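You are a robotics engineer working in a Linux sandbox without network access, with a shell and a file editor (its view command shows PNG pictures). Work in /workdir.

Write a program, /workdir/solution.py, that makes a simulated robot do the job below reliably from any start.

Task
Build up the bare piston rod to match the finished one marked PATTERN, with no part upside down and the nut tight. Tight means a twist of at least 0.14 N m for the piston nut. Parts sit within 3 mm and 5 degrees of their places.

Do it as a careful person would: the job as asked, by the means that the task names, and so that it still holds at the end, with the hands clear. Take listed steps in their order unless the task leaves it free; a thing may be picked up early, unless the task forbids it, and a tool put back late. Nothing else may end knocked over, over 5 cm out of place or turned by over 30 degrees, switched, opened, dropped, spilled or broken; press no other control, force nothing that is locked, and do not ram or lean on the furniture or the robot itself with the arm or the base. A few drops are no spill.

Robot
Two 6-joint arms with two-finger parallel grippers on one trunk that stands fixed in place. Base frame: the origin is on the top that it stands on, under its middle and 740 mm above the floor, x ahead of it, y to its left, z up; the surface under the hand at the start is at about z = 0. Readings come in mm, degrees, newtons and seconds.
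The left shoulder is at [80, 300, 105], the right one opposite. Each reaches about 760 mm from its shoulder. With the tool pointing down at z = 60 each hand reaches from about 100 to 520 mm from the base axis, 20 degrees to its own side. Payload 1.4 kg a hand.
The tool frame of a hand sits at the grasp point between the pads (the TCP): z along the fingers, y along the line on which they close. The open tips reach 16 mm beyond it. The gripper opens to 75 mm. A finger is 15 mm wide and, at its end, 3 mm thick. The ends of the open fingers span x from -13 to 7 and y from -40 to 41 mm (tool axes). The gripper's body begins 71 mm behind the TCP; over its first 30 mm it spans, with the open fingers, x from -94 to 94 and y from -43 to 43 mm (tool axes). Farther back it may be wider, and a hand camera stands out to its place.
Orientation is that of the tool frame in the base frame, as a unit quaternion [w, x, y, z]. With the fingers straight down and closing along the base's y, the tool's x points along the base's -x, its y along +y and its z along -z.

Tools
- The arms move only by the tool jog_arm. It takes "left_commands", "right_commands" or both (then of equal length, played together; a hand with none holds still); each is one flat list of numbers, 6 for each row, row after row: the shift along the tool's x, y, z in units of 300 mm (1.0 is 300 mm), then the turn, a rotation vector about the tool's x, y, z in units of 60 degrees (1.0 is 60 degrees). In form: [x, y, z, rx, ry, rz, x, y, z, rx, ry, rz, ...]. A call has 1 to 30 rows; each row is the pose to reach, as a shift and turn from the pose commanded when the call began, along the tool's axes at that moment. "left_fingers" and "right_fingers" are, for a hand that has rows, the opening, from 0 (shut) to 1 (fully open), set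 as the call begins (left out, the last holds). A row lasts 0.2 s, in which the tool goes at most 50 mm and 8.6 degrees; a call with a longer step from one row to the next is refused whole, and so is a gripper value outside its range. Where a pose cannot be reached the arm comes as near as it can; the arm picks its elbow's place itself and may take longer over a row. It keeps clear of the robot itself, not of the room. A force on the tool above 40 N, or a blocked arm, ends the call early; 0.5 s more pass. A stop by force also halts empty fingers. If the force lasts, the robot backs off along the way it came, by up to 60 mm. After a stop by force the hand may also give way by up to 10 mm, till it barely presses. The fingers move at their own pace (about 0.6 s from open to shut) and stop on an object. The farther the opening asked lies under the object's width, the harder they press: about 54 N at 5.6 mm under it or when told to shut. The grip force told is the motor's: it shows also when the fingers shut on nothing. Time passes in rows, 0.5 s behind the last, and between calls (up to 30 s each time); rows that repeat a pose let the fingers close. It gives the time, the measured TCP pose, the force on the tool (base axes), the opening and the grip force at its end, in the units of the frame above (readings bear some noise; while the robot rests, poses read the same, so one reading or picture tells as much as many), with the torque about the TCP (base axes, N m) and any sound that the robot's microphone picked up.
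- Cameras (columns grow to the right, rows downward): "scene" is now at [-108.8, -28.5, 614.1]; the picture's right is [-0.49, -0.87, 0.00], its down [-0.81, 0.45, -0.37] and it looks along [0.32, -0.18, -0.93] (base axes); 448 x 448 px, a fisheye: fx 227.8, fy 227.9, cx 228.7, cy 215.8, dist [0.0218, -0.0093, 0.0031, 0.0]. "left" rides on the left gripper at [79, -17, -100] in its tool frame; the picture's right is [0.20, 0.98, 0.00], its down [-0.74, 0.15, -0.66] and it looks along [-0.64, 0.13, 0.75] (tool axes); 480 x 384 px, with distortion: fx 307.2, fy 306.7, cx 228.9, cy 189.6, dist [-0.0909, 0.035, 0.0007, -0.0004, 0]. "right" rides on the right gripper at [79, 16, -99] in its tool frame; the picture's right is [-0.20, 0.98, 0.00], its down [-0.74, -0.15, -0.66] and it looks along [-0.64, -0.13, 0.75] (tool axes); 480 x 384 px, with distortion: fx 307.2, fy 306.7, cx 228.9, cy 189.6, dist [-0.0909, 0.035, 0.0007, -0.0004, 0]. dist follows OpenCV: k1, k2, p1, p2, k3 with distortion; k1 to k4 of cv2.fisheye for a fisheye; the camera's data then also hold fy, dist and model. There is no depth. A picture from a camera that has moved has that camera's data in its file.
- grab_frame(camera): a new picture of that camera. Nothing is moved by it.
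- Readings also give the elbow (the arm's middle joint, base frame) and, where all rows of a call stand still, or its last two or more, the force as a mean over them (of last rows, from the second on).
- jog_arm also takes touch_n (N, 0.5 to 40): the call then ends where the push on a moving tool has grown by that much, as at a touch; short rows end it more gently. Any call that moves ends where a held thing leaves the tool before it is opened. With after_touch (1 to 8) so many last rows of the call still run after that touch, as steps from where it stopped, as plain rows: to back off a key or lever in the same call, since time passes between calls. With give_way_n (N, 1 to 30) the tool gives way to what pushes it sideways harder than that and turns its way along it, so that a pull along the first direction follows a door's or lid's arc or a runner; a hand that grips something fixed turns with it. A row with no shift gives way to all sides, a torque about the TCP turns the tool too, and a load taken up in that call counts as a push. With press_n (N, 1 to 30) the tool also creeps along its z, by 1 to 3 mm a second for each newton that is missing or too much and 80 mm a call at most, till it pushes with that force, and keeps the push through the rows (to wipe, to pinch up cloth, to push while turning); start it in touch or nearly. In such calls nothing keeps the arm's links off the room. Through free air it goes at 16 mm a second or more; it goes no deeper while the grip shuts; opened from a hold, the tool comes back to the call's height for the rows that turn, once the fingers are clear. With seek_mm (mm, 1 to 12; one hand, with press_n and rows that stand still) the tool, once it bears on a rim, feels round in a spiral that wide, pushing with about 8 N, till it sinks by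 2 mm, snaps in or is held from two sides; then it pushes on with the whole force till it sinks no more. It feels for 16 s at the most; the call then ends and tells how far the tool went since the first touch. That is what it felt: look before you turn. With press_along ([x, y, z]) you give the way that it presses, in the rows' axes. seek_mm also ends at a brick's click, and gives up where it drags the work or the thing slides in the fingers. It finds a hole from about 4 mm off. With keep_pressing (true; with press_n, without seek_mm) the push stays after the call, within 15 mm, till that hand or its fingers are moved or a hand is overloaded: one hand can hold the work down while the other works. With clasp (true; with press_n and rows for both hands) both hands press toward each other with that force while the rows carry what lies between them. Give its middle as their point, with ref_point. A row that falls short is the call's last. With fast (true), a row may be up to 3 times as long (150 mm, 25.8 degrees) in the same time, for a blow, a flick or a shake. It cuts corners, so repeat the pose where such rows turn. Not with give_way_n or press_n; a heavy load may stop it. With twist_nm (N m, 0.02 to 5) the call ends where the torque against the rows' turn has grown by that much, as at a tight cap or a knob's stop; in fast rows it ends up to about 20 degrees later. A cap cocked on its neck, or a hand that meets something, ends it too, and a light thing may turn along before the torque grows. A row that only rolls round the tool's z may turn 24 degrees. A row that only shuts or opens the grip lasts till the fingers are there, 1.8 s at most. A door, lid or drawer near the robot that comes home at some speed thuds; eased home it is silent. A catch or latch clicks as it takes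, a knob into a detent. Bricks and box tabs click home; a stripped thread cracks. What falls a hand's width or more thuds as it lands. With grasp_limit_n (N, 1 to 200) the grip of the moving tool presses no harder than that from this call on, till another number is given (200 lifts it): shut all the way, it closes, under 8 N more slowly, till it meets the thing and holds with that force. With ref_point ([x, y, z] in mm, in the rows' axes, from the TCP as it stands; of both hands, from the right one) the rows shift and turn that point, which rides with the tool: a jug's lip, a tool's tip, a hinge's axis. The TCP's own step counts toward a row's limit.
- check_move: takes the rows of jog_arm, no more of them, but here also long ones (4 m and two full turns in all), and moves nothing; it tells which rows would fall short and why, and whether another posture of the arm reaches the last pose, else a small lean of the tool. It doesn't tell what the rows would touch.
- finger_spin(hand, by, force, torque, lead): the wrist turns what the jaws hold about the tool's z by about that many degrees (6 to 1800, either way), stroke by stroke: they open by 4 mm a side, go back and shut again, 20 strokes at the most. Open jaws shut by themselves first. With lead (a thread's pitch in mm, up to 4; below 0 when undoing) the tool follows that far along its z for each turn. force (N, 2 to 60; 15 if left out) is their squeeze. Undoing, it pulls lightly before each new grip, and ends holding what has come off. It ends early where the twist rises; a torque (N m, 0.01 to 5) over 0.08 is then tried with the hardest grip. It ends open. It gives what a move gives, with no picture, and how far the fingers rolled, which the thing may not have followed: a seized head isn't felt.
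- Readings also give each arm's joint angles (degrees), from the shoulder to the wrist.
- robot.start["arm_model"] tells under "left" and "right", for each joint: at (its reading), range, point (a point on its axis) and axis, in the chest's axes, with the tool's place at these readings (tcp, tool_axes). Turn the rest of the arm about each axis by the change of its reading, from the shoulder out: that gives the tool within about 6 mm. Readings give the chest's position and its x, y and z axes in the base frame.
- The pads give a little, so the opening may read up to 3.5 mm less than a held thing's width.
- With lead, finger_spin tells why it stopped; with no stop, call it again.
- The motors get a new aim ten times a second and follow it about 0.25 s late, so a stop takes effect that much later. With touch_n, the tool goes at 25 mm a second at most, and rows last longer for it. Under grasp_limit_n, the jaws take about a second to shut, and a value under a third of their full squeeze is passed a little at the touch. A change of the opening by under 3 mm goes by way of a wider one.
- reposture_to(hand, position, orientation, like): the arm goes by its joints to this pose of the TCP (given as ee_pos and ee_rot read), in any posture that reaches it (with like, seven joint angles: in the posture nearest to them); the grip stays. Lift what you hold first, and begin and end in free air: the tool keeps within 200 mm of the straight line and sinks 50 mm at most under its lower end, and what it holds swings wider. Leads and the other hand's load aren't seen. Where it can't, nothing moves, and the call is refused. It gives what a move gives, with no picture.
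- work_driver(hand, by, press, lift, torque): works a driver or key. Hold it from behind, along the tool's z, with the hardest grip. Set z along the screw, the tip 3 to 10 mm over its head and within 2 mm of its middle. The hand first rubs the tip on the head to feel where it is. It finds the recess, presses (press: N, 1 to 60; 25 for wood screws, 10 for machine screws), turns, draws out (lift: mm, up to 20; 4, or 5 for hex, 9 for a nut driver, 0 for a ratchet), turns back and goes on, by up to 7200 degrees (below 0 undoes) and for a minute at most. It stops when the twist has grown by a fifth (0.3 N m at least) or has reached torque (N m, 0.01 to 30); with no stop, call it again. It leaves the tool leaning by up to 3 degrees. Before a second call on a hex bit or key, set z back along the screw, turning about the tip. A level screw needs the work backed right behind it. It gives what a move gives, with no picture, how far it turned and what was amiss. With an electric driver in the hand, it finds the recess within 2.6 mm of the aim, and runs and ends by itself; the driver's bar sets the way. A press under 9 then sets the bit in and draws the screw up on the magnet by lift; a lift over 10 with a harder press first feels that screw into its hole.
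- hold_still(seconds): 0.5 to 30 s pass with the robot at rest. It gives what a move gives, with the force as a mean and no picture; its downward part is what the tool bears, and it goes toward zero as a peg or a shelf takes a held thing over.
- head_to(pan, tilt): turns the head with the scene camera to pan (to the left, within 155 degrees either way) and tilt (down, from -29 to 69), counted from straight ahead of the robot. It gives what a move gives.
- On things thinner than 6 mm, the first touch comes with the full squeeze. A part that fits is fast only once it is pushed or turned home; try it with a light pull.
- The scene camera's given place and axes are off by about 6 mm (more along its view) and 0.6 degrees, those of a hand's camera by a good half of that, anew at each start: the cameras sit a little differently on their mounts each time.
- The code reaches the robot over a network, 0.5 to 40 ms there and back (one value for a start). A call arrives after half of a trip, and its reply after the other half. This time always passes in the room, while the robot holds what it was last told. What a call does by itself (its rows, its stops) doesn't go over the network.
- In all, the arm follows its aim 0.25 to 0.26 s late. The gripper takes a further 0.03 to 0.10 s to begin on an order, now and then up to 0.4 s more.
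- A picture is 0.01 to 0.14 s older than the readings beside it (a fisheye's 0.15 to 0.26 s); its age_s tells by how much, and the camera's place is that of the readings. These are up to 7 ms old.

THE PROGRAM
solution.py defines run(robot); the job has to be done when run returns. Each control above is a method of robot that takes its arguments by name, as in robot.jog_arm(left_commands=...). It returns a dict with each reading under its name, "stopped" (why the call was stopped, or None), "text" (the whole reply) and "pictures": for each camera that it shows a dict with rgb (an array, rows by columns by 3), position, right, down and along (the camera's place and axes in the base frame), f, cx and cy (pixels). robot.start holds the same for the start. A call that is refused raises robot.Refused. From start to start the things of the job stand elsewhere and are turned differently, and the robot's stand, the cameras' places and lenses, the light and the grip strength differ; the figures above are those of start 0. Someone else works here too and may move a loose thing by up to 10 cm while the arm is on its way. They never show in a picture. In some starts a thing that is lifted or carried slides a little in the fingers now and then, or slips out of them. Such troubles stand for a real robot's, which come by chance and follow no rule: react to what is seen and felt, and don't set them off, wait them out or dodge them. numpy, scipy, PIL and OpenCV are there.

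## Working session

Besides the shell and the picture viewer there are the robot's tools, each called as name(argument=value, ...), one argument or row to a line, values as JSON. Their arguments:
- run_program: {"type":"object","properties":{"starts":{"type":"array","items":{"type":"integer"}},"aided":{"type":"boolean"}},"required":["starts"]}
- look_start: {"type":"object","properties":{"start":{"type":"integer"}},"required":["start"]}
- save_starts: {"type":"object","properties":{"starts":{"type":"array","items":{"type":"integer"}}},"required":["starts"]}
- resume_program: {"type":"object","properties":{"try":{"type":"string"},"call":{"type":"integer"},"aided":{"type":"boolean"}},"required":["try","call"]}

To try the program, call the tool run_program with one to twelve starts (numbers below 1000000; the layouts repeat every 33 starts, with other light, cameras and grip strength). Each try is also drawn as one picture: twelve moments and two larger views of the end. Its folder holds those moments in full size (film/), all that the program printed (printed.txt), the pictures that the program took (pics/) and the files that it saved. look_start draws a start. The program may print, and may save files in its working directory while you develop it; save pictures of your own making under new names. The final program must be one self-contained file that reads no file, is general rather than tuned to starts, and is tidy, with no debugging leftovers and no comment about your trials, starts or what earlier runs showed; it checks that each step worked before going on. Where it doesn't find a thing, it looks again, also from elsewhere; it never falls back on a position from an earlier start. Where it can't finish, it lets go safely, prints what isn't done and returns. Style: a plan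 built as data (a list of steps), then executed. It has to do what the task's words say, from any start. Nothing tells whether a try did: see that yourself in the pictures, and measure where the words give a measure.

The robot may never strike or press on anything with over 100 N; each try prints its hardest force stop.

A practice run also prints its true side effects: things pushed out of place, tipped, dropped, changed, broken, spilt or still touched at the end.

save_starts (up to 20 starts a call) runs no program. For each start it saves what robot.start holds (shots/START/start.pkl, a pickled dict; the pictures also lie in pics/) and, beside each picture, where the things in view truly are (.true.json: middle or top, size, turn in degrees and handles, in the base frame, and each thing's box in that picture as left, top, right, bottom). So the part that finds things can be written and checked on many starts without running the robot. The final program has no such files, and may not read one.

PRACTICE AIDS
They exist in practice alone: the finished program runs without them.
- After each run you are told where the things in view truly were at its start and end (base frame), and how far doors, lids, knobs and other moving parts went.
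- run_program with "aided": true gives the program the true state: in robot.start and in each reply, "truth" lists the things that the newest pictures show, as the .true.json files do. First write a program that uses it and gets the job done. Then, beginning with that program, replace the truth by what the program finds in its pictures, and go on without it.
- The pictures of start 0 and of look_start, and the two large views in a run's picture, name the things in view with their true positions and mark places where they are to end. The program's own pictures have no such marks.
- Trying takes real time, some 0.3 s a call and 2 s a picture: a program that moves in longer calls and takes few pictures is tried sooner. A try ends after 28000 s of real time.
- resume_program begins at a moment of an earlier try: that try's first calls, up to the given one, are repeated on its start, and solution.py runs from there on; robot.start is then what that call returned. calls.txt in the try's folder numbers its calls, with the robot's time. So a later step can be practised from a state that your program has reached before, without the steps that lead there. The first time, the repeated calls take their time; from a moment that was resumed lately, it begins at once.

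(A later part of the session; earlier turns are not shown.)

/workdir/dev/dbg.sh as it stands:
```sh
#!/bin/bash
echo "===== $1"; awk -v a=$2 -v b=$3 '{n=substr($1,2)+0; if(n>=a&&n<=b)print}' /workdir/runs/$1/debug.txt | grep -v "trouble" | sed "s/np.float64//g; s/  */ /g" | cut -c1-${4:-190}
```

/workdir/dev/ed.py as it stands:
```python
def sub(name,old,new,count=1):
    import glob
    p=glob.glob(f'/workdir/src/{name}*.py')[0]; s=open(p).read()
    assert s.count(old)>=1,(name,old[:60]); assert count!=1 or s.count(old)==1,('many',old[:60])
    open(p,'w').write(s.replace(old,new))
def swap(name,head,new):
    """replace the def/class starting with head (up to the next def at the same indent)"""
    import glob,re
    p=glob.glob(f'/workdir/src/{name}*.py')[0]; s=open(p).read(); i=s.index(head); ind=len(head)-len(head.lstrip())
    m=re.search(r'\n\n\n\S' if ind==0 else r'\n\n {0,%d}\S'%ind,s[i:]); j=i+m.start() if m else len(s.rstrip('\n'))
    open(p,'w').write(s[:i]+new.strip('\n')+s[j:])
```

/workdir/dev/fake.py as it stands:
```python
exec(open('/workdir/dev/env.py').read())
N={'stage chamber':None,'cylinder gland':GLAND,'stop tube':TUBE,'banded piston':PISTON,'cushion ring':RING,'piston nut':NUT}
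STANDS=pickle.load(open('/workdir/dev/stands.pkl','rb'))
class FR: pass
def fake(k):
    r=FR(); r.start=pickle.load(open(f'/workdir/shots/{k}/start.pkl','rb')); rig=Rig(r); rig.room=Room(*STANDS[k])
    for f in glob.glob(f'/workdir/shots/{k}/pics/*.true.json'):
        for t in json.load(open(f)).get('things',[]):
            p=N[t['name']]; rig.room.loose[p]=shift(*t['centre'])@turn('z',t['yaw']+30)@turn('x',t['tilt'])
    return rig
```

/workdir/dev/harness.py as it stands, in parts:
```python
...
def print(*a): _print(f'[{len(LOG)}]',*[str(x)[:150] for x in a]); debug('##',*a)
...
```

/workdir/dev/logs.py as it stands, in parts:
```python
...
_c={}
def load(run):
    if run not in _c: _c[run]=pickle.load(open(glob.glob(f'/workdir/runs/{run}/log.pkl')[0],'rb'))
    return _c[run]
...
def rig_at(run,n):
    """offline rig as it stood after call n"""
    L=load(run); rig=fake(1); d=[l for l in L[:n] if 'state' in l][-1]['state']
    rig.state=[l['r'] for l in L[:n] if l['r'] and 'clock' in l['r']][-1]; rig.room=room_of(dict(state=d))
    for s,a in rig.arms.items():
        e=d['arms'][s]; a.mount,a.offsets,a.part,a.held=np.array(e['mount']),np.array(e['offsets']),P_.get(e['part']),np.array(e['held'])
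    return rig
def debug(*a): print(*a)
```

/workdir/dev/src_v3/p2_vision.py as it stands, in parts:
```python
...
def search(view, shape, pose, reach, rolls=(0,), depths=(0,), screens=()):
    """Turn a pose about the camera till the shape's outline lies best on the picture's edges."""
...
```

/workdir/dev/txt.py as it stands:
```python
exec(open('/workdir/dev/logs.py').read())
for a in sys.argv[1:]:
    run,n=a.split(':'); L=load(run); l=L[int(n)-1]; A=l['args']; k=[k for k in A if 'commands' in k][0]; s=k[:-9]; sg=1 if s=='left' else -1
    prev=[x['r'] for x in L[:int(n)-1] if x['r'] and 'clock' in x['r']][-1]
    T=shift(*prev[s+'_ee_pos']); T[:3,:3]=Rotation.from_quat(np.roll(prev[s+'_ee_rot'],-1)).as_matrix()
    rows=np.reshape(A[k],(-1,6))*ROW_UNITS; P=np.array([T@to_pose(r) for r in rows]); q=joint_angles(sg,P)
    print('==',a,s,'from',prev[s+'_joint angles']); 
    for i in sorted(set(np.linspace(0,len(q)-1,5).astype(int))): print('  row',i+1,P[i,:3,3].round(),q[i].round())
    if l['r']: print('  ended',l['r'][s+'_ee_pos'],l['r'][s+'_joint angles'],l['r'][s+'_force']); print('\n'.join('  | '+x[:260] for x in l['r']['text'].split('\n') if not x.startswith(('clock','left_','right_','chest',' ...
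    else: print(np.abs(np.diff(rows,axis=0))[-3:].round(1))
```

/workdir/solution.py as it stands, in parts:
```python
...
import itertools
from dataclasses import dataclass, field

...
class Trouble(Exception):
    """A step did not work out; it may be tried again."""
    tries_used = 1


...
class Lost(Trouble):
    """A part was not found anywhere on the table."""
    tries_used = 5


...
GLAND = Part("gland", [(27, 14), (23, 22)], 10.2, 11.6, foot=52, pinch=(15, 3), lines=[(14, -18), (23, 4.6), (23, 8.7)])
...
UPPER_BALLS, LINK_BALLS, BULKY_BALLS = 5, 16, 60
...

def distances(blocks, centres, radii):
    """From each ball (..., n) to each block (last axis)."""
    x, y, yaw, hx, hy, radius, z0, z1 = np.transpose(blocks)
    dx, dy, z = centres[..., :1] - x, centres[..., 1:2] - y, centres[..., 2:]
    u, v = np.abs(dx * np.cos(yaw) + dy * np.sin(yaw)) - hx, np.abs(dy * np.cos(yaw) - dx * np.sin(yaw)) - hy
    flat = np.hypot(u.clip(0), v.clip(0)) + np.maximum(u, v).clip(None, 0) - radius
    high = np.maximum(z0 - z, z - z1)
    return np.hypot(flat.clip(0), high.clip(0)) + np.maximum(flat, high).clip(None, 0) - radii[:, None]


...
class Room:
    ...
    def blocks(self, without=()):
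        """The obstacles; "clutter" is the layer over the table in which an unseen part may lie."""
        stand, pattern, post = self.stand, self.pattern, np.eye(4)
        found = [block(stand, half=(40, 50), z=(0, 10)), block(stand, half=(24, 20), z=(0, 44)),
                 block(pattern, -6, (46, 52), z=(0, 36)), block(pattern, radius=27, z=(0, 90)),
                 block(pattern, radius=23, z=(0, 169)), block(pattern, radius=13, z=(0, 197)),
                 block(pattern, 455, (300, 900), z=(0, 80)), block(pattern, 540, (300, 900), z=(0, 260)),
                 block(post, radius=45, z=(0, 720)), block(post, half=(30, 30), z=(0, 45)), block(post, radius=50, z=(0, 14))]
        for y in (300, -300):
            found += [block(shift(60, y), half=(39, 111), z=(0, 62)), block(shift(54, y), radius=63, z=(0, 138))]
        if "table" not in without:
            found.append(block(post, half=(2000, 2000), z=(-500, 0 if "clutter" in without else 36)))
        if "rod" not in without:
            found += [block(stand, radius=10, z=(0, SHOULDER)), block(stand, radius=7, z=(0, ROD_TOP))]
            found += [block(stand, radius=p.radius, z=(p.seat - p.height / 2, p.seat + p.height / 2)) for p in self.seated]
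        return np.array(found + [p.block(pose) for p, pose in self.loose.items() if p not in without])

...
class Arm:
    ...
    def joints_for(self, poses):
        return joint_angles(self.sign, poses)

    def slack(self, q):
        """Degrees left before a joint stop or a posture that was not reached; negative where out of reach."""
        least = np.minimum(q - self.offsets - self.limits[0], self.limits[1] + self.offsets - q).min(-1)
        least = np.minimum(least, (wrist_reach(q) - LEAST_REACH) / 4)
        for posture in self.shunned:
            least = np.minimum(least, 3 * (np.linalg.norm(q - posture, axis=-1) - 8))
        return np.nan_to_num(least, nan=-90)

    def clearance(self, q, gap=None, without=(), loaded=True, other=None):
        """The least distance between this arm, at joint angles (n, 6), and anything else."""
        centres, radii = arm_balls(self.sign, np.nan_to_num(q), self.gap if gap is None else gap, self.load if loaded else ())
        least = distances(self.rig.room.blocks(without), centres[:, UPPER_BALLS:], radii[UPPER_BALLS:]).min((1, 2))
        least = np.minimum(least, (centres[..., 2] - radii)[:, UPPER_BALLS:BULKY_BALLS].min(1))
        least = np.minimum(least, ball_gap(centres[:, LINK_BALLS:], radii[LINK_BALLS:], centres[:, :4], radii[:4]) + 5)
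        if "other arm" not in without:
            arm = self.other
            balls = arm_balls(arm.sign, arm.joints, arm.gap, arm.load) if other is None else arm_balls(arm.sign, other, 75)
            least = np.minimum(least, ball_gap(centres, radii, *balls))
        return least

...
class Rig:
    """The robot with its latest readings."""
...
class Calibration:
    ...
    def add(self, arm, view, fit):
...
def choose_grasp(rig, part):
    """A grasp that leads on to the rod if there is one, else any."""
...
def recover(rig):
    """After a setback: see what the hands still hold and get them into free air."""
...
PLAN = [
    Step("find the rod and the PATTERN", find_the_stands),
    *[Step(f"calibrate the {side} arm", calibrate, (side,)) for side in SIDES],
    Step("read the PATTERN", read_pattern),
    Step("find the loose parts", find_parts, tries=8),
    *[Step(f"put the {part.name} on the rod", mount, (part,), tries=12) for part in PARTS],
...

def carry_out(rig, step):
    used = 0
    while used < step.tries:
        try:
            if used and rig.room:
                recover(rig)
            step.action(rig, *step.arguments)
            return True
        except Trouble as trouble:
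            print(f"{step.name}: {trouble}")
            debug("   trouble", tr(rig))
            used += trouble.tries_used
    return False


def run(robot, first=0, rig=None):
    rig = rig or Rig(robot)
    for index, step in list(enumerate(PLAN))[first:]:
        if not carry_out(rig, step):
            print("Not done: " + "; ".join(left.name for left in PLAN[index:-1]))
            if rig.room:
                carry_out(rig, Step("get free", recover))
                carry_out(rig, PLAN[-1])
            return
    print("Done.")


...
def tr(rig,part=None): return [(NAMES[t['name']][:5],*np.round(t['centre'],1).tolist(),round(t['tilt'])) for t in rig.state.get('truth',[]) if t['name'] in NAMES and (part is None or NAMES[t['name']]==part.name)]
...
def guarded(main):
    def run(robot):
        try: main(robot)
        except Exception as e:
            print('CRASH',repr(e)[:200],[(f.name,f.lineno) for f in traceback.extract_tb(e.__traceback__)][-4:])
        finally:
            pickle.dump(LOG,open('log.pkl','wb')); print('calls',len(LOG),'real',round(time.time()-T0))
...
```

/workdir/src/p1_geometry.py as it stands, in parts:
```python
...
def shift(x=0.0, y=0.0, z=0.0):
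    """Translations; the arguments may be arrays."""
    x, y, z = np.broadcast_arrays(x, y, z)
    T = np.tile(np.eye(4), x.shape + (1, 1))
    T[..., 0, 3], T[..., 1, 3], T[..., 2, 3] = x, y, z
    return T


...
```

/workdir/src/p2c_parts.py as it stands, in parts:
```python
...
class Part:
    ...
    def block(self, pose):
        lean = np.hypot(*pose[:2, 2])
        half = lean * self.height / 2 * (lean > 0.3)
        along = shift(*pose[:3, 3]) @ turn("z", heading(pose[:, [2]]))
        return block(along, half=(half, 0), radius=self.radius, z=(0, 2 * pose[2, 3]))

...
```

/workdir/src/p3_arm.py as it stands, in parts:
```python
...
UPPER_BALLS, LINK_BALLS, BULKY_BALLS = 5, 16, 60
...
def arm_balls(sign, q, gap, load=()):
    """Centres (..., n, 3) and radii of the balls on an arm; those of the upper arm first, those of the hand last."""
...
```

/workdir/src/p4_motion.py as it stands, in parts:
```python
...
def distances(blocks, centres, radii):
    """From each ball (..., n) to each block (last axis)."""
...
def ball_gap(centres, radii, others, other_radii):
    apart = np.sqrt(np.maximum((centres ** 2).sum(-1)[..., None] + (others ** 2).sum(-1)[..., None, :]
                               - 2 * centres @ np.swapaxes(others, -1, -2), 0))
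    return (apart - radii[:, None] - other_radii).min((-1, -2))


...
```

run_program(
  starts=[57,58,62,48,45,59,56,52],
  aided=true,
)

```text
start 57: the program ran to its end; ended at 314 s after 217 calls; force stops 0; side effects: none; picture: runs/021_start57/film.png
truly, at the start (base frame, mm): cylinder gland middle [190.0, 172.0, 18.0], turned -63.0 degrees; stop tube middle [178.0, -86.0, 15.0], turned 106.0 degrees; banded piston middle [374.0, -29.0, 13.0], turned -18.0 degrees; cushion ring middle [227.0, 84.0, 6.0], turned -21.0 degrees; piston nut middle [77.0, 63.0, 9.0], turned -159.0 degrees
truly, at the end (base frame, mm): cylinder gland middle [92.0, 160.0, 18.0], turned -174.0 degrees; stop tube middle [546.0, -157.0, 15.0], turned -138.0 degrees; cushion ring middle [227.0, 84.0, 6.0], turned -21.0 degrees; piston nut middle [77.0, 63.0, 9.0], turned -159.0 degrees
[63] lay: the left arm was stopped on its way: stopped in row 16 (left hand): the held thing left the tool; the commanded pose is now the measured one
[80] lay: the right arm was stopped on its way: stopped in row 18 (right hand): the held thing left the tool; the commanded pose is now the measured one
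[82] put the gland on the rod: the gland has left the fingers
[102] put the gland on the rod: the right hand fell short by 26 mm
[113] put the gland on the rod: the right hand fell short by 32 mm
[126] put the gland on the rod: the right hand fell short by 23 mm
[137] put the gland on the rod: the right hand fell short by 34 mm
[149] put the gland on the rod: the right hand fell short by 26 mm
[160] put the gland on the rod: the right hand fell short by 31 mm
[171] put the gland on the rod: the right hand fell short by 22 mm
[182] put the gland on the rod: the right hand fell short by 33 mm
[193] put the gland on the rod: the right hand fell short by 27 mm
[205] put the gland on the rod: the right hand fell short by 32 mm
[217] put the gland on the rod: the right hand fell short by 22 mm
[217] calls 217 real 403

start 58: the program ran to its end; ended at 597 s after 323 calls; force stops 0; side effects: none; picture: runs/021_start58/film.png
truly, at the start (base frame, mm): cylinder gland middle [149.0, 82.0, 18.0], turned -102.0 degrees; stop tube middle [383.0, -59.0, 15.0], turned 6.0 degrees; banded piston middle [148.0, -37.0, 13.0], turned -83.0 degrees; cushion ring middle [316.0, 236.0, 6.0], turned 143.0 degrees; piston nut middle [234.0, -165.0, 9.0], turned -51.0 degrees
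truly, at the end (base frame, mm): cylinder gland middle [280.0, -25.0, 70.0], turned -154.0 degrees; stop tube middle [280.0, -25.0, 103.0], turned -109.0 degrees; banded piston middle [280.0, -25.0, 155.0], turned -26.0 degrees; cushion ring middle [280.0, -25.0, 174.0], turned 83.0 degrees; piston nut middle [280.0, -25.0, 199.0], turned -150.0 degrees
[102] put the gland on the rod: the right arm was stopped on its way: stopped in row 12 (right hand): the held thing left the tool; the commanded pose is no
[224] put the piston on the rod: the right arm was stopped on its way: stopped in row 9 (right hand): the held thing left the tool; the commanded pose is no
[323] mounted all
[323] calls 323 real 908

start 62: the program ran to its end; ended at 499 s after 274 calls; force stops 0; side effects: none; picture: runs/021_start62/film.png
truly, at the start (base frame, mm): cylinder gland middle [290.0, 208.0, 18.0], turned -81.0 degrees; stop tube middle [243.0, 49.0, 15.0], turned -101.0 degrees; banded piston middle [349.0, -197.0, 13.0], turned -79.0 degrees
truly, at the end (base frame, mm): cylinder gland middle [330.0, 25.0, 70.0], turned -139.0 degrees; stop tube middle [330.0, 25.0, 103.0], turned -104.0 degrees; banded piston middle [330.0, 25.0, 155.0], turned -164.0 degrees; cushion ring middle [330.0, 25.0, 174.0], turned 164.0 degrees; piston nut middle [330.0, 25.0, 199.0], turned -36.0 degrees
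[258] put the nut on the rod: the nut does not go onto the rod
[274] mounted all
[274] calls 274 real 727

start 48: the program ran to its end; ended at 458 s after 269 calls; force stops 0; side effects: none; picture: runs/021_start48/film.png
truly, at the start (base frame, mm): cylinder gland middle [250.0, 69.0, 18.0], turned -94.0 degrees; stop tube middle [202.0, -85.0, 15.0], turned 7.0 degrees; banded piston middle [509.0, -159.0, 13.0], turned 37.0 degrees; cushion ring middle [353.0, -24.0, 6.0], turned -10.0 degrees; piston nut middle [249.0, -254.0, 9.0], turned -154.0 degrees
truly, at the end (base frame, mm): cylinder gland middle [330.0, -125.0, 70.0], turned 146.0 degrees; stop tube middle [330.0, -125.0, 103.0], turned -16.0 degrees; banded piston middle [330.0, -125.0, 155.0], turned 37.0 degrees; cushion ring middle [330.0, -125.0, 174.0], turned 110.0 degrees; piston nut middle [330.0, -125.0, 199.0], turned -5.0 degrees
[229] put the nut on the rod: the right arm was stopped: stopped in row 11 (right hand): the held thing left the tool; the commanded pose is now the measure
[269] mounted all
[269] calls 269 real 672

start 45: the program ran to its end; ended at 563 s after 326 calls; force stops 0; side effects: none; picture: runs/021_start45/film.png
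truly, at the start (base frame, mm): cylinder gland middle [297.0, 157.0, 18.0], turned -59.0 degrees; stop tube middle [259.0, -207.0, 15.0], turned -66.0 degrees; banded piston middle [514.0, 194.0, 13.0], turned 51.0 degrees; cushion ring middle [367.0, -46.0, 6.0], turned -21.0 degrees
truly, at the end (base frame, mm): cylinder gland middle [380.0, 75.0, 70.0], turned 144.0 degrees; stop tube middle [380.0, 75.0, 103.0], turned 83.0 degrees; banded piston middle [380.0, 75.0, 155.0], turned 17.0 degrees; cushion ring middle [380.0, 75.0, 174.0], turned -15.0 degrees; piston nut middle [380.0, 75.0, 199.0], turned -12.0 degrees
[57] lay: the gland is not where it was
[61] lay: the gland is not where it was
[266] put the nut on the rod: the nut does not go onto the rod
[282] put the nut on the rod: the nut does not go onto the rod
[326] mounted all
[326] calls 326 real 868

start 59: the program ran to its end; ended at 454 s after 268 calls; force stops 0; side effects: none; picture: runs/021_start59/film.png
truly, at the start (base frame, mm): cylinder gland middle [221.0, 173.0, 18.0], turned -62.0 degrees; stop tube middle [418.0, -44.0, 15.0], turned -44.0 degrees; banded piston middle [398.0, 132.0, 13.0], turned 178.0 degrees; cushion ring middle [250.0, 64.0, 6.0], turned 125.0 degrees
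truly, at the end (base frame, mm): cylinder gland middle [330.0, 25.0, 70.0], turned 49.0 degrees; stop tube middle [330.0, 25.0, 103.0], turned 82.0 degrees; banded piston middle [330.0, 25.0, 155.0], turned -73.0 degrees; cushion ring middle [330.0, 25.0, 174.0], turned 102.0 degrees; piston nut middle [330.0, 25.0, 199.0], turned 144.0 degrees
[249] put the nut on the rod: the nut does not go onto the rod
[268] mounted all
[268] calls 268 real 650

start 56: the program ran to its end; ended at 389 s after 249 calls; force stops 0; side effects: none; picture: runs/021_start56/film.png
truly, at the start (base frame, mm): cylinder gland middle [121.0, 166.0, 18.0], turned -18.0 degrees; stop tube middle [285.0, 139.0, 15.0], turned 26.0 degrees; banded piston middle [392.0, 68.0, 13.0], turned -23.0 degrees; cushion ring middle [197.0, -53.0, 6.0], turned -12.0 degrees; piston nut middle [418.0, -275.0, 9.0], turned -169.0 degrees
truly, at the end (base frame, mm): cylinder gland middle [287.0, 39.0, 70.0], turned -48.0 degrees; stop tube middle [287.0, 39.0, 103.0], turned 11.0 degrees; banded piston middle [286.0, 39.0, 155.0], turned 86.0 degrees; cushion ring middle [286.0, 39.0, 174.0], turned -14.0 degrees; piston nut middle [286.0, 39.0, 199.0], turned 22.0 degrees
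[228] put the nut on the rod: the nut does not go onto the rod
[249] mounted all
[249] calls 249 real 583

start 52: the program ran to its end; ended at 480 s after 262 calls; force stops 0; side effects: none; picture: runs/021_start52/film.png
truly, at the start (base frame, mm): cylinder gland middle [291.0, 24.0, 18.0], turned -97.0 degrees; stop tube middle [429.0, -157.0, 15.0], turned 64.0 degrees; banded piston middle [359.0, -482.0, 13.0], turned -132.0 degrees; cushion ring middle [172.0, -47.0, 6.0], turned 21.0 degrees
truly, at the end (base frame, mm): cylinder gland middle [280.0, -175.0, 70.0], turned 14.0 degrees; stop tube middle [280.0, -176.0, 103.0], turned 101.0 degrees; banded piston middle [280.0, -175.0, 155.0], turned 162.0 degrees; cushion ring middle [280.0, -175.0, 174.0], turned -159.0 degrees; piston nut middle [280.0, -175.0, 199.0], turned -18.0 degrees
[262] mounted all
[262] calls 262 real 670
```

```bash
cd /workdir && dev/dbg.sh 021_start57 40 140 250; grep "trouble" runs/021_start57/debug.txt | head -6 | cut -c1-300; for s in 62 45 59 56; do grep -B6 "nut at" runs/021_start$s/debug.txt | grep -E "push|nut at|again" | sed "s/  */ /g" | cut -c1-170; done
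```

```text
===== 021_start57
[51] pick gland left 18.84 15 [201.9 166.3 18.6] [-0. 0. -1.]
[56] seen again 0.69 [ 0.7 0.3 -0.5] [0.5, 0.0, 0.2]
[59] seen again 0.63 [ 1. -0.3 0.1] [-0.2, -1.5, 1.5]
[62] in hand gland 120.05 120.05 [-0.3 -0.5 -0.9] 0.1 53.3 [('gland', 170.0, 175.0, 86.0, 180)]
[62] handover 44.37 [ 373.6 -159.5 234.4]
[63] ## lay: the left arm was stopped on its way: stopped in row 16 (left hand): the held thing left the tool; the commanded pose is now the measured one
[69] pick gland right 18.83 30 [ 326.7 -363.4 16.2] [-0. -0. -1.]
[71] still there gland 0.73 1.0 [ 0.3 -1.5 0.4]
[74] seen again 0.7 [-0.2 -0.5 -0.6] [-0.5, -0.6, 1.0]
[76] seen again 0.69 [ 0.3 -0.5 -0.2] [-0.9, -0.3, 0.5]
[79] in hand gland 104.15 104.15 [-0.3 0.2 -0.6] 0.6 53.3 [('gland', 293.0, -329.0, 84.0, 178)]
[79] handover 45.1 [314.4 114.5 223.6]
[80] ## lay: the right arm was stopped on its way: stopped in row 18 (right hand): the held thing left the tool; the commanded pose is now the measured one
[80] handover 43.95 [348. 77.6 240.7]
[82] ## put the gland on the rod: the gland has left the fingers
[89] pick gland right 11.8 -35 [103.6 158.1 18.8] [ 0. -0. 1.]
[97] seen again 0.7 [ 1. -0.8 0.6] [0.0, -0.2, -0.3]
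[102] ## put the gland on the rod: the right hand fell short by 26 mm
[103] pick gland right 9.83 -35 [103.9 162.1 20.7] [-0. 0. 1.]
[108] seen again 0.71 [-0.7 -1.1 -1.3] [0.1, -0.9, 0.5]
[113] ## put the gland on the rod: the right hand fell short by 32 mm
[115] pick gland right 9.08 -35 [103.4 162.1 21.8] [0. 0. 1.]
[121] seen again 0.75 [ 0.7 -0.3 0.1] [-1.0, -2.3, 0.4]
[126] ## put the gland on the rod: the right hand fell short by 23 mm
[127] pick gland right 5.26 -30 [104. 162.1 21.2] [ 0. -0. 1.]
[132] seen again 0.76 [0.1 0. 0. ] [0.5, 0.5, 0.1]
[137] ## put the gland on the rod: the right hand fell short by 34 mm
[139] pick gland right 7.31 -35 [103.5 160.4 21. ] [ 0. -0. 1.]
[63]    trouble [('gland', 333.0, -352.0, 18.0, 180), ('stop ', 546.0, -157.0, 15.0, 0), ('pisto', 374.0, -29.0, 13.0, 0), ('cushi', 227.0, 84.0, 6.0, 0), ('nut', 77.0, 63.0, 9.0, 0)]
[80]    trouble [('gland', 92.0, 160.0, 18.0, 0), ('stop ', 546.0, -157.0, 15.0, 0), ('pisto', 374.0, -29.0, 13.0, 0), ('cushi', 227.0, 84.0, 6.0, 0), ('nut', 77.0, 63.0, 9.0, 0)]
[82]    trouble [('gland', 92.0, 160.0, 18.0, 0), ('stop ', 546.0, -157.0, 15.0, 0), ('pisto', 374.0, -29.0, 13.0, 0), ('cushi', 227.0, 84.0, 6.0, 0), ('nut', 77.0, 63.0, 9.0, 0)]
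[102]    trouble [('gland', 92.0, 160.0, 18.0, 0), ('stop ', 546.0, -157.0, 15.0, 0), ('pisto', 374.0, -29.0, 13.0, 0), ('cushi', 227.0, 84.0, 6.0, 0), ('nut', 77.0, 63.0, 9.0, 0)]
[113]    trouble [('gland', 92.0, 160.0, 18.0, 0), ('stop ', 546.0, -157.0, 15.0, 0), ('pisto', 374.0, -29.0, 13.0, 0), ('cushi', 227.0, 84.0, 6.0, 0), ('nut', 77.0, 63.0, 9.0, 0)]
[126]    trouble [('gland', 92.0, 160.0, 18.0, 0), ('stop ', 546.0, -157.0, 15.0, 0), ('pisto', 374.0, -29.0, 13.0, 0), ('cushi', 227.0, 84.0, 6.0, 0), ('nut', 77.0, 63.0, 9.0, 0)]
[254] again 0.68 [-1. 0.2 -0.3 0.2 0.2 -0.1] [ 1.4 -0. -0.3 0.2]
[256] push -2.0 3.0 [-2.9 0. 1.3 0.4] [-0.7, 0.6, 4.0] [('nut', 333.0, 24.0, 203.0, 1)]
[257] again 0.62 [-0.2 0.7 -0.3 -0.1 0.1 -0. ] [ 3.1 -1. -1.4 -0.3]
[257] nut at 3.13 [ 3.1 -1. 193.4]
[266] again 0.67 [ 0.3 -0.4 -0.3 -0. 0.1 -0.1] [ 0.2 1.2 -0. 0. ]
[268] push -2.0 -0.55 [ 0.2 -0.2 -0.1 -0. ] [-1.1, 2.5, 4.1] [('nut', 330.0, 25.0, 199.0, 0)]
[269] again 0.69 [ 0.2 -0.2 -0.2 -0. 0. -0. ] [-0.5 0.4 0.1 -0.1]
[269] nut at 0.03 [ -0.5 0.4 190.2]
[262] again 0.76 [-0.7 -1. -0.3 0.3 -0. 0.1] [1.3 0.7 0.3 0.3]
[264] push -2.0 -0.23 [ 0.2 0.2 0.2 -0.1] [0.2, -1.3, 5.0] [('nut', 380.0, 75.0, 199.0, 0)]
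[265] again 0.75 [-0.5 -0.6 -0.1 0.1 0. -0.2] [ 1.2 0.8 -3.1 -0.7]
[265] nut at 0.78 [ 1.2 0.8 190.9]
[274] again 0.72 [-1.3 -0.3 -0.2 0. -0.2 0.1] [ 1.4 0.4 -2.5 -1. ]
[280] push -2.0 2.35 [-0.9 -0.1 0.4 -0.2] [-3.1, 2.1, -1.8] ): the force on the tool changed by [('nut', 380.0, 75.0, 199.0, 0)]
[281] again 0.69 [ 0.1 0.1 -0.4 0.1 0.1 0.1] [ 0.8 0.4 -0.7 0.1]
[281] nut at 3.0 [ 0.8 0.4 193.4]
[312] again 0.6 [-1.5 -0.5 -0. -0.3 -0. 0.1] [ 1.1 1.2 0.2 -0.5]
[318] push -2.0 0.31 [-0. 0.3 0.1 0.2] [-1.3, 1.0, 3.2] [('nut', 380.0, 75.0, 199.0, 0)]
[319] again 0.58 [-0.1 -0.4 -0.2 0.4 -0.1 -0. ] [0.2 0.1 0.1 0.2]
[319] nut at 0.7 [ 0.2 0.1 190.9]
[241] again 0.61 [-0.1 0. -0.5 -0.1 0.2 0. ] [-0.1 -1. -0. -0.1]
[247] push -2.0 1.87 [-1.9 0.1 1.1 0.3] [-1.6, 0.0, 4.4] [('nut', 332.0, 24.0, 203.0, 1)]
[248] again 0.64 [-0.4 0.6 -0.9 -0.2 0.2 -0. ] [ 2.3 -1. -1.4 -0.2]
[248] nut at 1.77 [ 2.3 -1. 192.7]
[257] again 0.68 [-0.6 -0. -0.1 -0.1 0.1 0. ] [-0.2 -0.2 -0.2 -0.2]
[262] push -2.0 0.02 [-0.7 0.9 -0.1 -0.1] [-0.2, -1.0, 2.5] [('nut', 330.0, 25.0, 199.0, 0)]
[263] again 0.68 [ 0.9 -0.7 -0.3 0.1 0.2 -0.1] [-0.3 -0.3 -0. 0.2]
[263] nut at 0.39 [ -0.3 -0.3 190.7]
[221] again 0.72 [-0.1 -0.8 0.1 0.1 -0.4 -0. ] [0.3 0.7 0.3 0. ]
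[226] push -2.0 2.85 [-1.4 -0.7 1. -0.6] [2.2, -2.9, 7.0] [('nut', 286.0, 40.0, 203.0, 1)]
[227] again 0.69 [ 0.1 0.3 -0.4 -0. 0.1 0.3] [-0. 1.3 -1. -0.8]
[227] nut at 3.31 [ -0. 1.3 193.7]
[237] again 0.67 [ 1.2 0.3 0. 0.4 0.4 -0. ] [-0.8 -0.9 -0.1 0.3]
[243] push -2.0 0.1 [ 0.4 -2.1 0.3 0.2] [1.1, -0.6, 4.2] [('nut', 286.0, 39.0, 199.0, 0)]
[244] again 0.75 [-1.2 0.4 -0.1 -0.4 -0.5 0.3] [-0.8 0. 0.5 -0.7]
[244] nut at 0.46 [ -0.8 0. 190.6]
```

View /workdir/runs/021_start57/film.png

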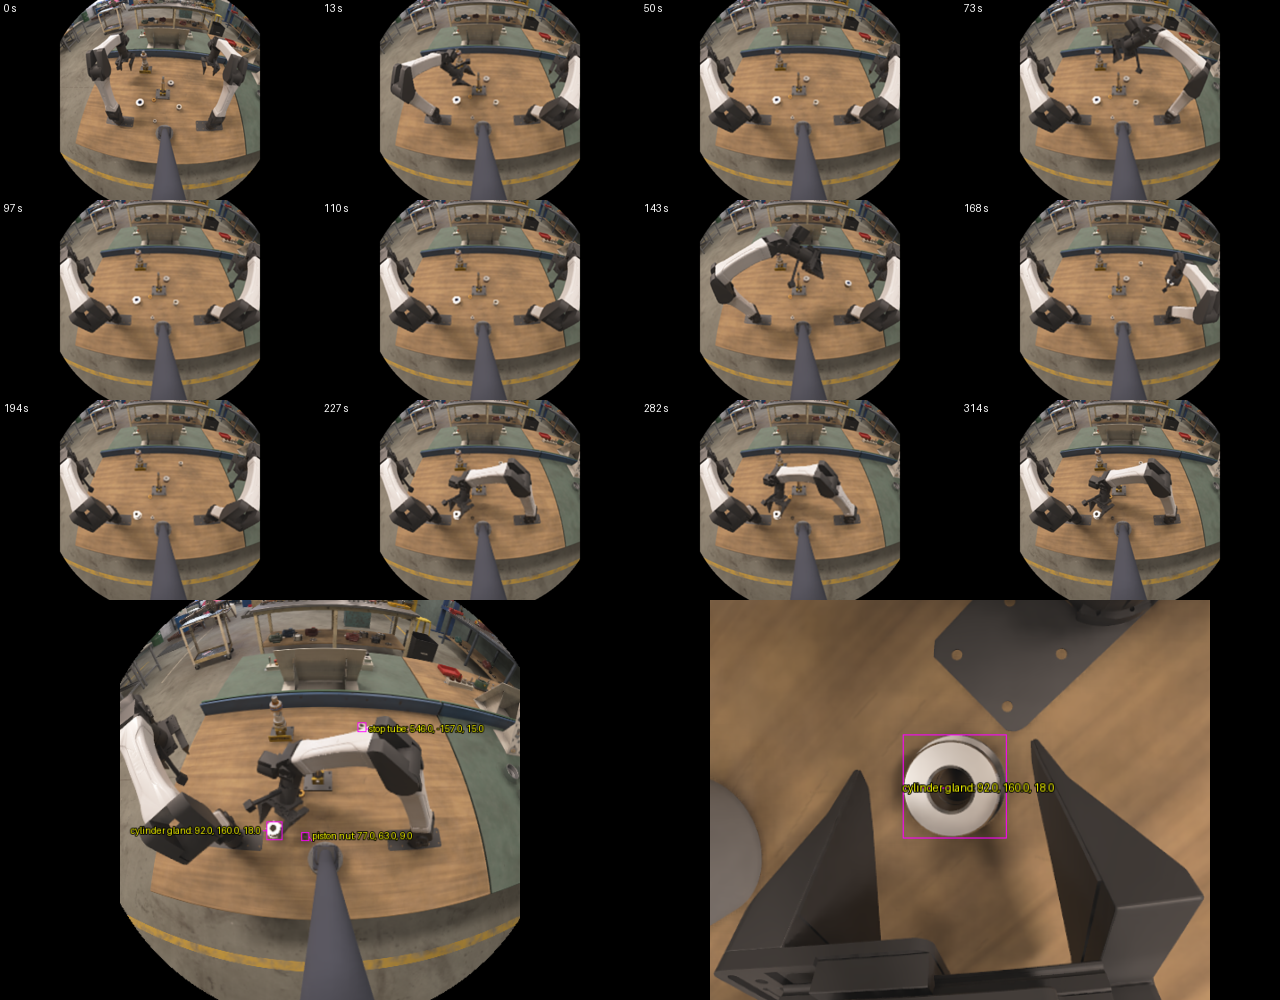

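```bash
cd /workdir && python dev/txt.py 021_start57:98 021_start57:102 021_start57:113 021_start57:137; grep -h "fell short" runs/01[679]*/debug.txt runs/02*/debug.txt | grep -v "start57" | cut -c1-100 | sort | uniq -c | head -30
```

```text
== 021_start57:98 right from [70.4, 35.5, 0.0, 82.6, 55.1, 54.4, 99.8]
  row 1 [ 86. 166.  69.] [ 70.  36.  84.  54.  54. 100.]
  row 2 [ 86. 166.  61.] [ 70.  36.  85.  52.  54. 100.]
  row 3 [ 86. 166.  53.] [ 70.  37.  86.  50.  54. 100.]
  row 4 [ 86. 166.  46.] [ 70.  38.  87.  49.  54. 100.]
  ended [85.7, 165.8, 71.8] [70.4, 35.6, 0.0, 83.4, 53.8, 54.4, 99.9] [-0.2, 1.0, -0.1]
  | right hand out of reach, approached as far as the arm can: row 2 (row 2: the arm would meet the robot's body; short by 9.0 mm and 0.0 degrees)
== 021_start57:102 right from [70.4, 35.6, 0.0, 83.4, 53.8, 54.4, 99.9]
  row 1 [ 86. 166.  65.] [ 70.  36.  84.  53.  54. 100.]
  row 2 [ 86. 166.  59.] [ 70.  37.  85.  51.  54. 100.]
  row 3 [ 86. 166.  52.] [ 70.  37.  86.  50.  54. 100.]
  row 4 [ 86. 166.  46.] [ 70.  38.  87.  49.  54. 100.]
  ended [85.7, 165.7, 71.6] [70.4, 35.6, 0.0, 83.4, 53.8, 54.4, 99.9] [-0.3, 0.0, 0.2]
  | right hand out of reach, approached as far as the arm can: row 1 (row 1: the arm would meet the robot's body; short by 6.0 mm and 0.0 degrees)
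== 021_start57:113 right from [70.3, 39.9, 0.0, 75.4, 61.9, 53.4, 92.1]
  row 1 [ 84. 166.  68.] [70. 40. 77. 60. 53. 92.]
  row 2 [ 84. 166.  60.] [70. 41. 78. 59. 53. 92.]
  row 3 [ 84. 166.  52.] [70. 41. 79. 57. 54. 92.]
  row 4 [ 84. 166.  45.] [70. 41. 80. 55. 54. 93.]
  ended [84.1, 165.9, 76.2] [70.3, 39.9, 0.0, 75.4, 61.9, 53.4, 92.1] [0.5, 0.9, 2.8]
  | right hand out of reach, approached as far as the arm can: row 1 (row 1: the arm would meet the robot's body; short by 8.0 mm and 0.0 degrees)
== 021_start57:137 right from [71.5, 43.3, 0.0, 66.4, 70.6, 58.6, 86.4]
  row 1 [ 85. 165.  71.] [72. 43. 68. 69. 59. 87.]
  row 2 [ 85. 165.  65.] [72. 44. 69. 68. 59. 87.]
  row 3 [ 85. 165.  58.] [72. 44. 70. 66. 59. 87.]
  row 4 [ 85. 166.  51.] [72. 44. 71. 65. 59. 87.]
  row 5 [ 85. 166.  45.] [72. 45. 72. 64. 59. 87.]
  ended [84.5, 164.6, 78.1] [71.5, 43.3, 0.0, 66.4, 70.6, 58.6, 86.4] [-0.1, -2.8, 1.4]
  | right hand out of reach, approached as far as the arm can: row 1 (row 1: the arm would meet the robot's body; short by 7.0 mm and 0.0 degrees)
      1 [102] ## put the gland on the rod: the right hand fell short by 26 mm
      1 [113] ## put the gland on the rod: the right hand fell short by 32 mm
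      1 [126] ## put the gland on the rod: the right hand fell short by 23 mm
      1 [137] ## put the gland on the rod: the right hand fell short by 34 mm
      1 [149] ## put the gland on the rod: the right hand fell short by 26 mm
      1 [160] ## put the gland on the rod: the right hand fell short by 31 mm
      1 [171] ## put the gland on the rod: the right hand fell short by 22 mm
      1 [182] ## put the gland on the rod: the right hand fell short by 33 mm
      1 [193] ## put the gland on the rod: the right hand fell short by 27 mm
      1 [205] ## put the gland on the rod: the right hand fell short by 32 mm
      1 [217] ## put the gland on the rod: the right hand fell short by 22 mm
```

```bash
cd /workdir && cat > /tmp/t.py <<'EOF'
exec(open('/workdir/dev/logs.py').read())
import re
post=np.eye(4)
B=[block(post, radius=26, z=(0, 720)), block(post, half=(30, 30), z=(0, 45)), block(post, radius=50, z=(0, 14))]
for y in (300, -300): B += [block(shift(60, y), half=(39, 111), z=(0, 62)), block(shift(54, y), radius=63, z=(0, 138))]
B=np.array(B)
for d in sorted(glob.glob('/workdir/runs/01[6-9]_*')+glob.glob('/workdir/runs/02*')):
    run=d.split('/')[-1]
    if not os.path.exists(d+'/log.pkl'): continue
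    L=load(run); last=None; rows=[]; mins=[]
    for i,l in enumerate(L):
        r=l['r']
        if not r or 'clock' not in r or l['control']!='jog_arm': continue
        s=[k for k in l['args'] if 'commands' in k][0][:-9]; sg=1 if s=='left' else -1
        q=np.delete(r[s+'_joint angles'],2); c,rad=arm_balls(sg,q,r[s+'_finger_gap']); D=distances(B,c[UPPER_BALLS:],rad[UPPER_BALLS:]); b,k=np.unravel_index(D.argmin(),D.shape)
        if "robot's body" in r['text'] or 'would meet' in r['text']:
            key=(round(D.min()),k)
            o='right' if s=='left' else 'left'; oc,orad=arm_balls(-sg,np.delete(r[o+'_joint angles'],2),r[o+'_finger_gap'])
            if key!=last: rows.append(f"{i+1}:{s[0]} gap {D.min():.0f} ball {b+UPPER_BALLS} block {k} other {ball_gap(c,rad,oc,orad):.0f} q{q.round()} {re.search('would meet[^;]*',r['text']).group(0)[10:]}")
            last=key
        else: mins.append((round(D.min()),int(k)))
    print(run,'least free',min(mins),*rows[:5],sep='\n    ' if rows else ' '); _c.clear()
EOF
OMP_NUM_THREADS=1 python /tmp/t.py | cut -c1-170
```

```text
016_start33 least free (-17, 0)
016_start34 least free (17, 5)
016_start35 least free (91, 0)
016_start36 least free (26, 3)
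016_start37 least free (37, 0)
016_start38 least free (-28, 0)
016_start39 least free (35, 0)
016_start40 least free (70, 0)
016_start41 least free (56, 6)
016_start42 least free (26, 0)
016_start43 least free (-14, 0)
016_start44 least free (29, 4)
017_start45 least free (47, 0)
017_start46 least free (16, 0)
017_start48 least free (17, 0)
017_start51 least free (17, 0)
017_start52 least free (34, 6)
017_start54 least free (4, 0)
017_start60 least free (25, 5)
017_start64 least free (20, 3)
017_start65 least free (17, 5)
017_start69 least free (39, 4)
017_start73 least free (27, 4)
017_start77 least free (32, 6)
018_start45 least free (69, 0)
018_start48 least free (18, 6)
018_start53 least free (-9, 0)
018_start55 least free (31, 0)
018_start56
    least free
    (29, 3)
    110:l gap 32 ball 49 block 0 other 137 q[129.  24.  89.  60. 112. -80.]  the robot's body
018_start57 least free (16, 4)
018_start58 least free (-3, 0)
018_start59 least free (49, 0)
018_start61 least free (35, 3)
018_start62
    least free
    (25, 4)
    242:l gap 10 ball 36 block 4 other 266 q[112. -18. 137.  83. 123. -72.]  the robot's body
018_start64 least free (13, 0)
019_start47 least free (38, 0)
019_start49 least free (35, 6)
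019_start50 least free (27, 3)
019_start63 least free (18, 5)
019_start86 least free (1, 0)
019_start88 least free (36, 4)
019_start89 least free (18, 4)
019_start90 least free (19, 4)
019_start91 least free (12, 0)
019_start92 least free (43, 0)
019_start94 least free (69, 0)
019_start95 least free (32, 6)
020_start88 least free (62, 6)
021_start45 least free (56, 5)
021_start48 least free (17, 6)
021_start52 least free (36, 6)
021_start56 least free (29, 3)
021_start57
    least free
    (1, 3)
    98:r gap -3 ball 67 block 3 other 58 q[ 70.  36.  83.  54.  54. 100.]  the robot's body
    109:r gap 1 ball 67 block 3 other 55 q[70. 40. 75. 62. 53. 92.]  the robot's body
    122:r gap -2 ball 67 block 3 other 58 q[ 71.  32.  90.  46.  55. 107.]  the robot's body
    123:r gap -3 ball 67 block 3 other 58 q[ 71.  32.  90.  46.  55. 107.]  the robot's body
    133:r gap 3 ball 67 block 3 other 46 q[72. 43. 66. 71. 59. 86.]  the robot's body
021_start58 least free (21, 1)
021_start59 least free (24, 3)
021_start62 least free (20, 5)
```

```bash
cd /workdir && for s in 47 49 50 86 89 90 91 92 94 95 63; do echo "-- $s: $(grep -c '\] stroke ' runs/019_start$s/debug.txt) strokes;" $(grep -E "   stop|   twist" runs/019_start$s/debug.txt | tail -9 | sed 's/np.float64//g' | awk '{print $2,$3,($2=="twist"?$4:"")";"}'); done; python - <<'EOF'
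import pickle,glob,re,collections
c=collections.Counter()
for f in glob.glob('/workdir/runs/019_*/log.pkl'):
    for l in pickle.load(open(f,'rb')):
        if l['r']:
            for k,v in l['r'].items():
                if 'sound' in k or 'heard' in k: c[re.sub(r'[\d.]+','#',str(v))[:80]]+=1
            for x in l['r'].get('text','').split('\n'):
                if re.search('crack|thud|click|microphone|sound',x): c['T:'+re.sub(r'[\d.]+','#',x)[:100]]+=1
print(*c.most_common(20),sep='\n')
EOF
```

```text
-- 47: 18 strokes; stop 1 ; twist 0.16 0.0; twist 0.32 0.0; twist 0.37 0.0; twist 0.35 0.0; twist 0.44 0.3; twist 0.61 0.6;
-- 49: 36 strokes; stop 2 ; twist 0.3 -0.2; twist 0.32 0.0; twist 0.26 0.0; twist 0.46 0.0; twist 0.74 0.1;
-- 50: 36 strokes; stop 2 ; twist 0.19 0.0; twist 0.29 0.0; twist 0.28 0.0; twist 0.52 0.0; twist 0.58 0.5;
-- 86: 36 strokes; stop 2 ; twist 0.26 0.0; twist 0.25 0.3; twist 0.47 0.4; twist 0.46 0.6;
-- 89: 18 strokes; stop 2 ; twist 0.2 0.0; twist 0.24 0.0; twist 0.59 0.2; twist 0.76 0.4;
-- 90: 36 strokes; stop 7 ; twist 0.23 0.0; twist 0.24 0.0; stop 0 ; twist 0.36 0.0; twist 0.44 0.4; twist 0.54 0.4;
-- 91: 18 strokes; stop 1 ; twist 0.22 0.0; twist 0.52 0.0; twist 0.38 0.0; twist 0.45 0.0; twist 0.5 0.3;
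-- 92: 36 strokes; stop 2 ; twist 0.19 0.0; twist 0.36 0.0; twist 0.7 0.1; twist 0.78 0.1;
-- 94: 36 strokes; stop 2 ; twist 0.26 -0.2; twist 0.27 -0.2; twist 0.39 0.0; twist 0.44 0.0; twist 0.51 0.1;
-- 95: 36 strokes; stop 2 ; twist 0.23 0.0; twist 0.63 0.0; twist 0.68 0.2;
-- 63: 36 strokes; stop 2 ; twist 0.24 0.0; twist 0.33 0.0; twist 0.45 0.2; twist 0.71 0.4;
('thud', 4)
('T:heard: thud', 4)
```

```bash
cd /workdir && cat > /tmp/e5.py <<'EOF'
import sys; sys.path.insert(0,'/workdir/dev')
from ed import *
sub('p4','''def distances(blocks''','''ARM_BASES = [base for y in (300, -300) for base in (block(shift(60, y), half=(39, 111), z=(0, 62)),
                                                    block(shift(54, y), radius=63, z=(0, 138)))]


def distances(blocks''')
sub('p4','''        for y in (300, -300):
            found += [block(shift(60, y), half=(39, 111), z=(0, 62)), block(shift(54, y), radius=63, z=(0, 138))]
''','')
sub('p4','return np.array(found + [p.block','return np.array(found + ARM_BASES + [p.block')
sub('p4','''        centres, radii = arm_balls(self.sign, np.nan_to_num(q), self.gap if gap is None else gap, self.load if loaded else ())
''','''        q, gap = np.nan_to_num(q), self.gap if gap is None else gap
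        centres, radii = arm_balls(self.sign, q, gap, self.load if loaded else ())
        as_read, sizes = arm_balls(self.sign, q - self.offsets, gap)    # the robot keeps off its bases by its readings
''')
sub('p4','''        least = np.minimum(least, (centres[..., 2] - radii)''','''        least = np.minimum(least, distances(ARM_BASES, as_read[:, LINK_BALLS:], sizes[LINK_BALLS:]).min((1, 2)) - 2)
        least = np.minimum(least, (centres[..., 2] - radii)''')
sub('p4','axis=-1) - 8))','axis=-1) - 12))')
sub('p1','from dataclasses import dataclass, field','from dataclasses import dataclass')
sub('p1','''    """A step did not work out; it may be tried again."""
    tries_used = 1
''','''    """A step did not work out; it may be tried again."""
''')
sub('p1','''    tries_used = 5
''','')
swap('p8','def carry_out(','''
def carry_out(rig, step):
    """Try a step till it works; a vain search of the whole table counts as five tries."""
    used = 0
    while used < step.tries:
        try:
            if used and rig.room:
                recover(rig)
            step.action(rig, *step.arguments)
            for arm in rig.arms.values():
                arm.shunned = []
            return True
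        except (Trouble, ValueError) as trouble:
            print(f"{step.name}: {trouble}")
            debug("   trouble", type(trouble).__name__, tr(rig), traceback.format_exc() * isinstance(trouble, ValueError))
            used += 5 if isinstance(trouble, Lost) else 1
    return False
''')
EOF
python /tmp/e5.py; cat > dev/final.py <<'EOF'
import glob,re,ast
s=''.join(open(f).read() for f in sorted(glob.glob('/workdir/src/p[1-8]*.py')))
s=re.sub(r'(?m)^ *debug\(.*\n','',s)
s=re.sub(r'(?m)^( *)stopped = (.*)\n\1return stopped\n',r'\1return \2\n',s)
s=s.replace('''def run(robot, first=0, rig=None):
    rig = rig or Rig(robot)
    for index, step in list(enumerate(PLAN))[first:]:''','''def run(robot):
    rig = Rig(robot)
    for index, step in enumerate(PLAN):''')
s=s.rstrip('\n')+'\n'
assert 'debug' not in s and 'first=0' not in s; ast.parse(s)
open('/workdir/solution.py','w').write(s)
print(len(s.split('\n')),'lines; longest',max(map(len,s.split('\n'))))
EOF
python dev/final.py; python -m pyflakes solution.py 2>&1 | head; python -m pycodestyle --max-line-length=140 solution.py 2>&1 | head -20; awk 'length>130{print FILENAME":"NR": "length}' solution.py | head -40
cat > /tmp/t.py <<'EOF'
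exec(open('/workdir/dev/logs.py').read())
rig=rig_at('021_start57',97)
for k in range(4):
    t0=time.time(); g=choose_grasp(rig,GLAND); print(g.arm.side,g.rating,g.pitch,g.for_rod,g.arm.joints_for(g.goal),time.time()-t0)
EOF
OMP_NUM_THREADS=1 python /tmp/t.py
```

```text
1811 lines; longest 134
python3.13: No module named pyflakes
python3.13: No module named pycodestyle
solution.py:1134: 134
solution.py:1403: 132
solution.py:1429: 134
solution.py:1440: 132
solution.py:1529: 132
right 9.654145462918184 30 False [ 82.59  27.28  92.91  31.24  80.46 -16.93] 0.129624605178833
right 9.722262554470316 30 False [ 82.59  27.28  92.91  31.24  80.46 -16.93] 0.11378765106201172
left 9.60871667125203 0 False [ 65.66 -17.07 138.92  58.15  90.    23.61] 0.11204767227172852
right 10.06340768384293 30 False [ 82.59  27.28  92.91  31.24  80.46 -16.93] 0.1140904426574707
```

```bash
cd /workdir && cat > dev/lint.py <<'EOF'
import ast,collections,builtins
src=open('/workdir/solution.py').read(); t=ast.parse(src)
loads=collections.Counter(n.id for n in ast.walk(t) if isinstance(n,ast.Name) and isinstance(n.ctx,ast.Load))
attrs=collections.Counter(n.attr for n in ast.walk(t) if isinstance(n,ast.Attribute) and isinstance(n.ctx,ast.Load))
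defined=set(dir(builtins))
for n in ast.walk(t):
    if isinstance(n,(ast.FunctionDef,ast.ClassDef)):
        defined.add(n.name)
        if not loads[n.name] and not attrs[n.name] and not n.name.startswith('__'): print('unused def',n.name)
    if isinstance(n,ast.arg): defined.add(n.arg)
    if isinstance(n,ast.ExceptHandler) and n.name: defined.add(n.name)
    if isinstance(n,ast.Name) and isinstance(n.ctx,ast.Store):
        defined.add(n.id)
        if not loads[n.id] and n.id!='_': print('unused name',n.id,n.lineno)
    if isinstance(n,ast.Attribute) and isinstance(n.ctx,ast.Store) and not attrs[n.attr]: print('unused attr',n.attr,n.lineno)
    if isinstance(n,(ast.Import,ast.ImportFrom)):
        for a in n.names:
            defined.add(a.asname or a.name)
            if not loads[a.asname or a.name]: print('unused import',a.name)
    if isinstance(n,ast.FunctionDef):
        used={m.id for m in ast.walk(n) if isinstance(m,ast.Name) and isinstance(m.ctx,ast.Load)}
        for m in ast.walk(n):
            if isinstance(m,ast.Name) and isinstance(m.ctx,ast.Store) and m.id not in used and m.id!='_': print('unused local',m.id,m.lineno)
        for a in n.args.args:
            if a.arg not in used and a.arg!='self': print('unused arg',n.name,a.arg)
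print('undefined',set(loads)-defined)
EOF
python dev/lint.py; python -c "import solution; print('ok')"
```

```text
unused def wrap
unused local part 1196
unused def run
unused name FINGER_TIP 630
unused name quality 339
unused name covariance 342
unused name COLLAR_TOP 411
unused name SPREAD 1050
unused name FLOOR 1051
unused name action 1767
undefined set()
ok
```

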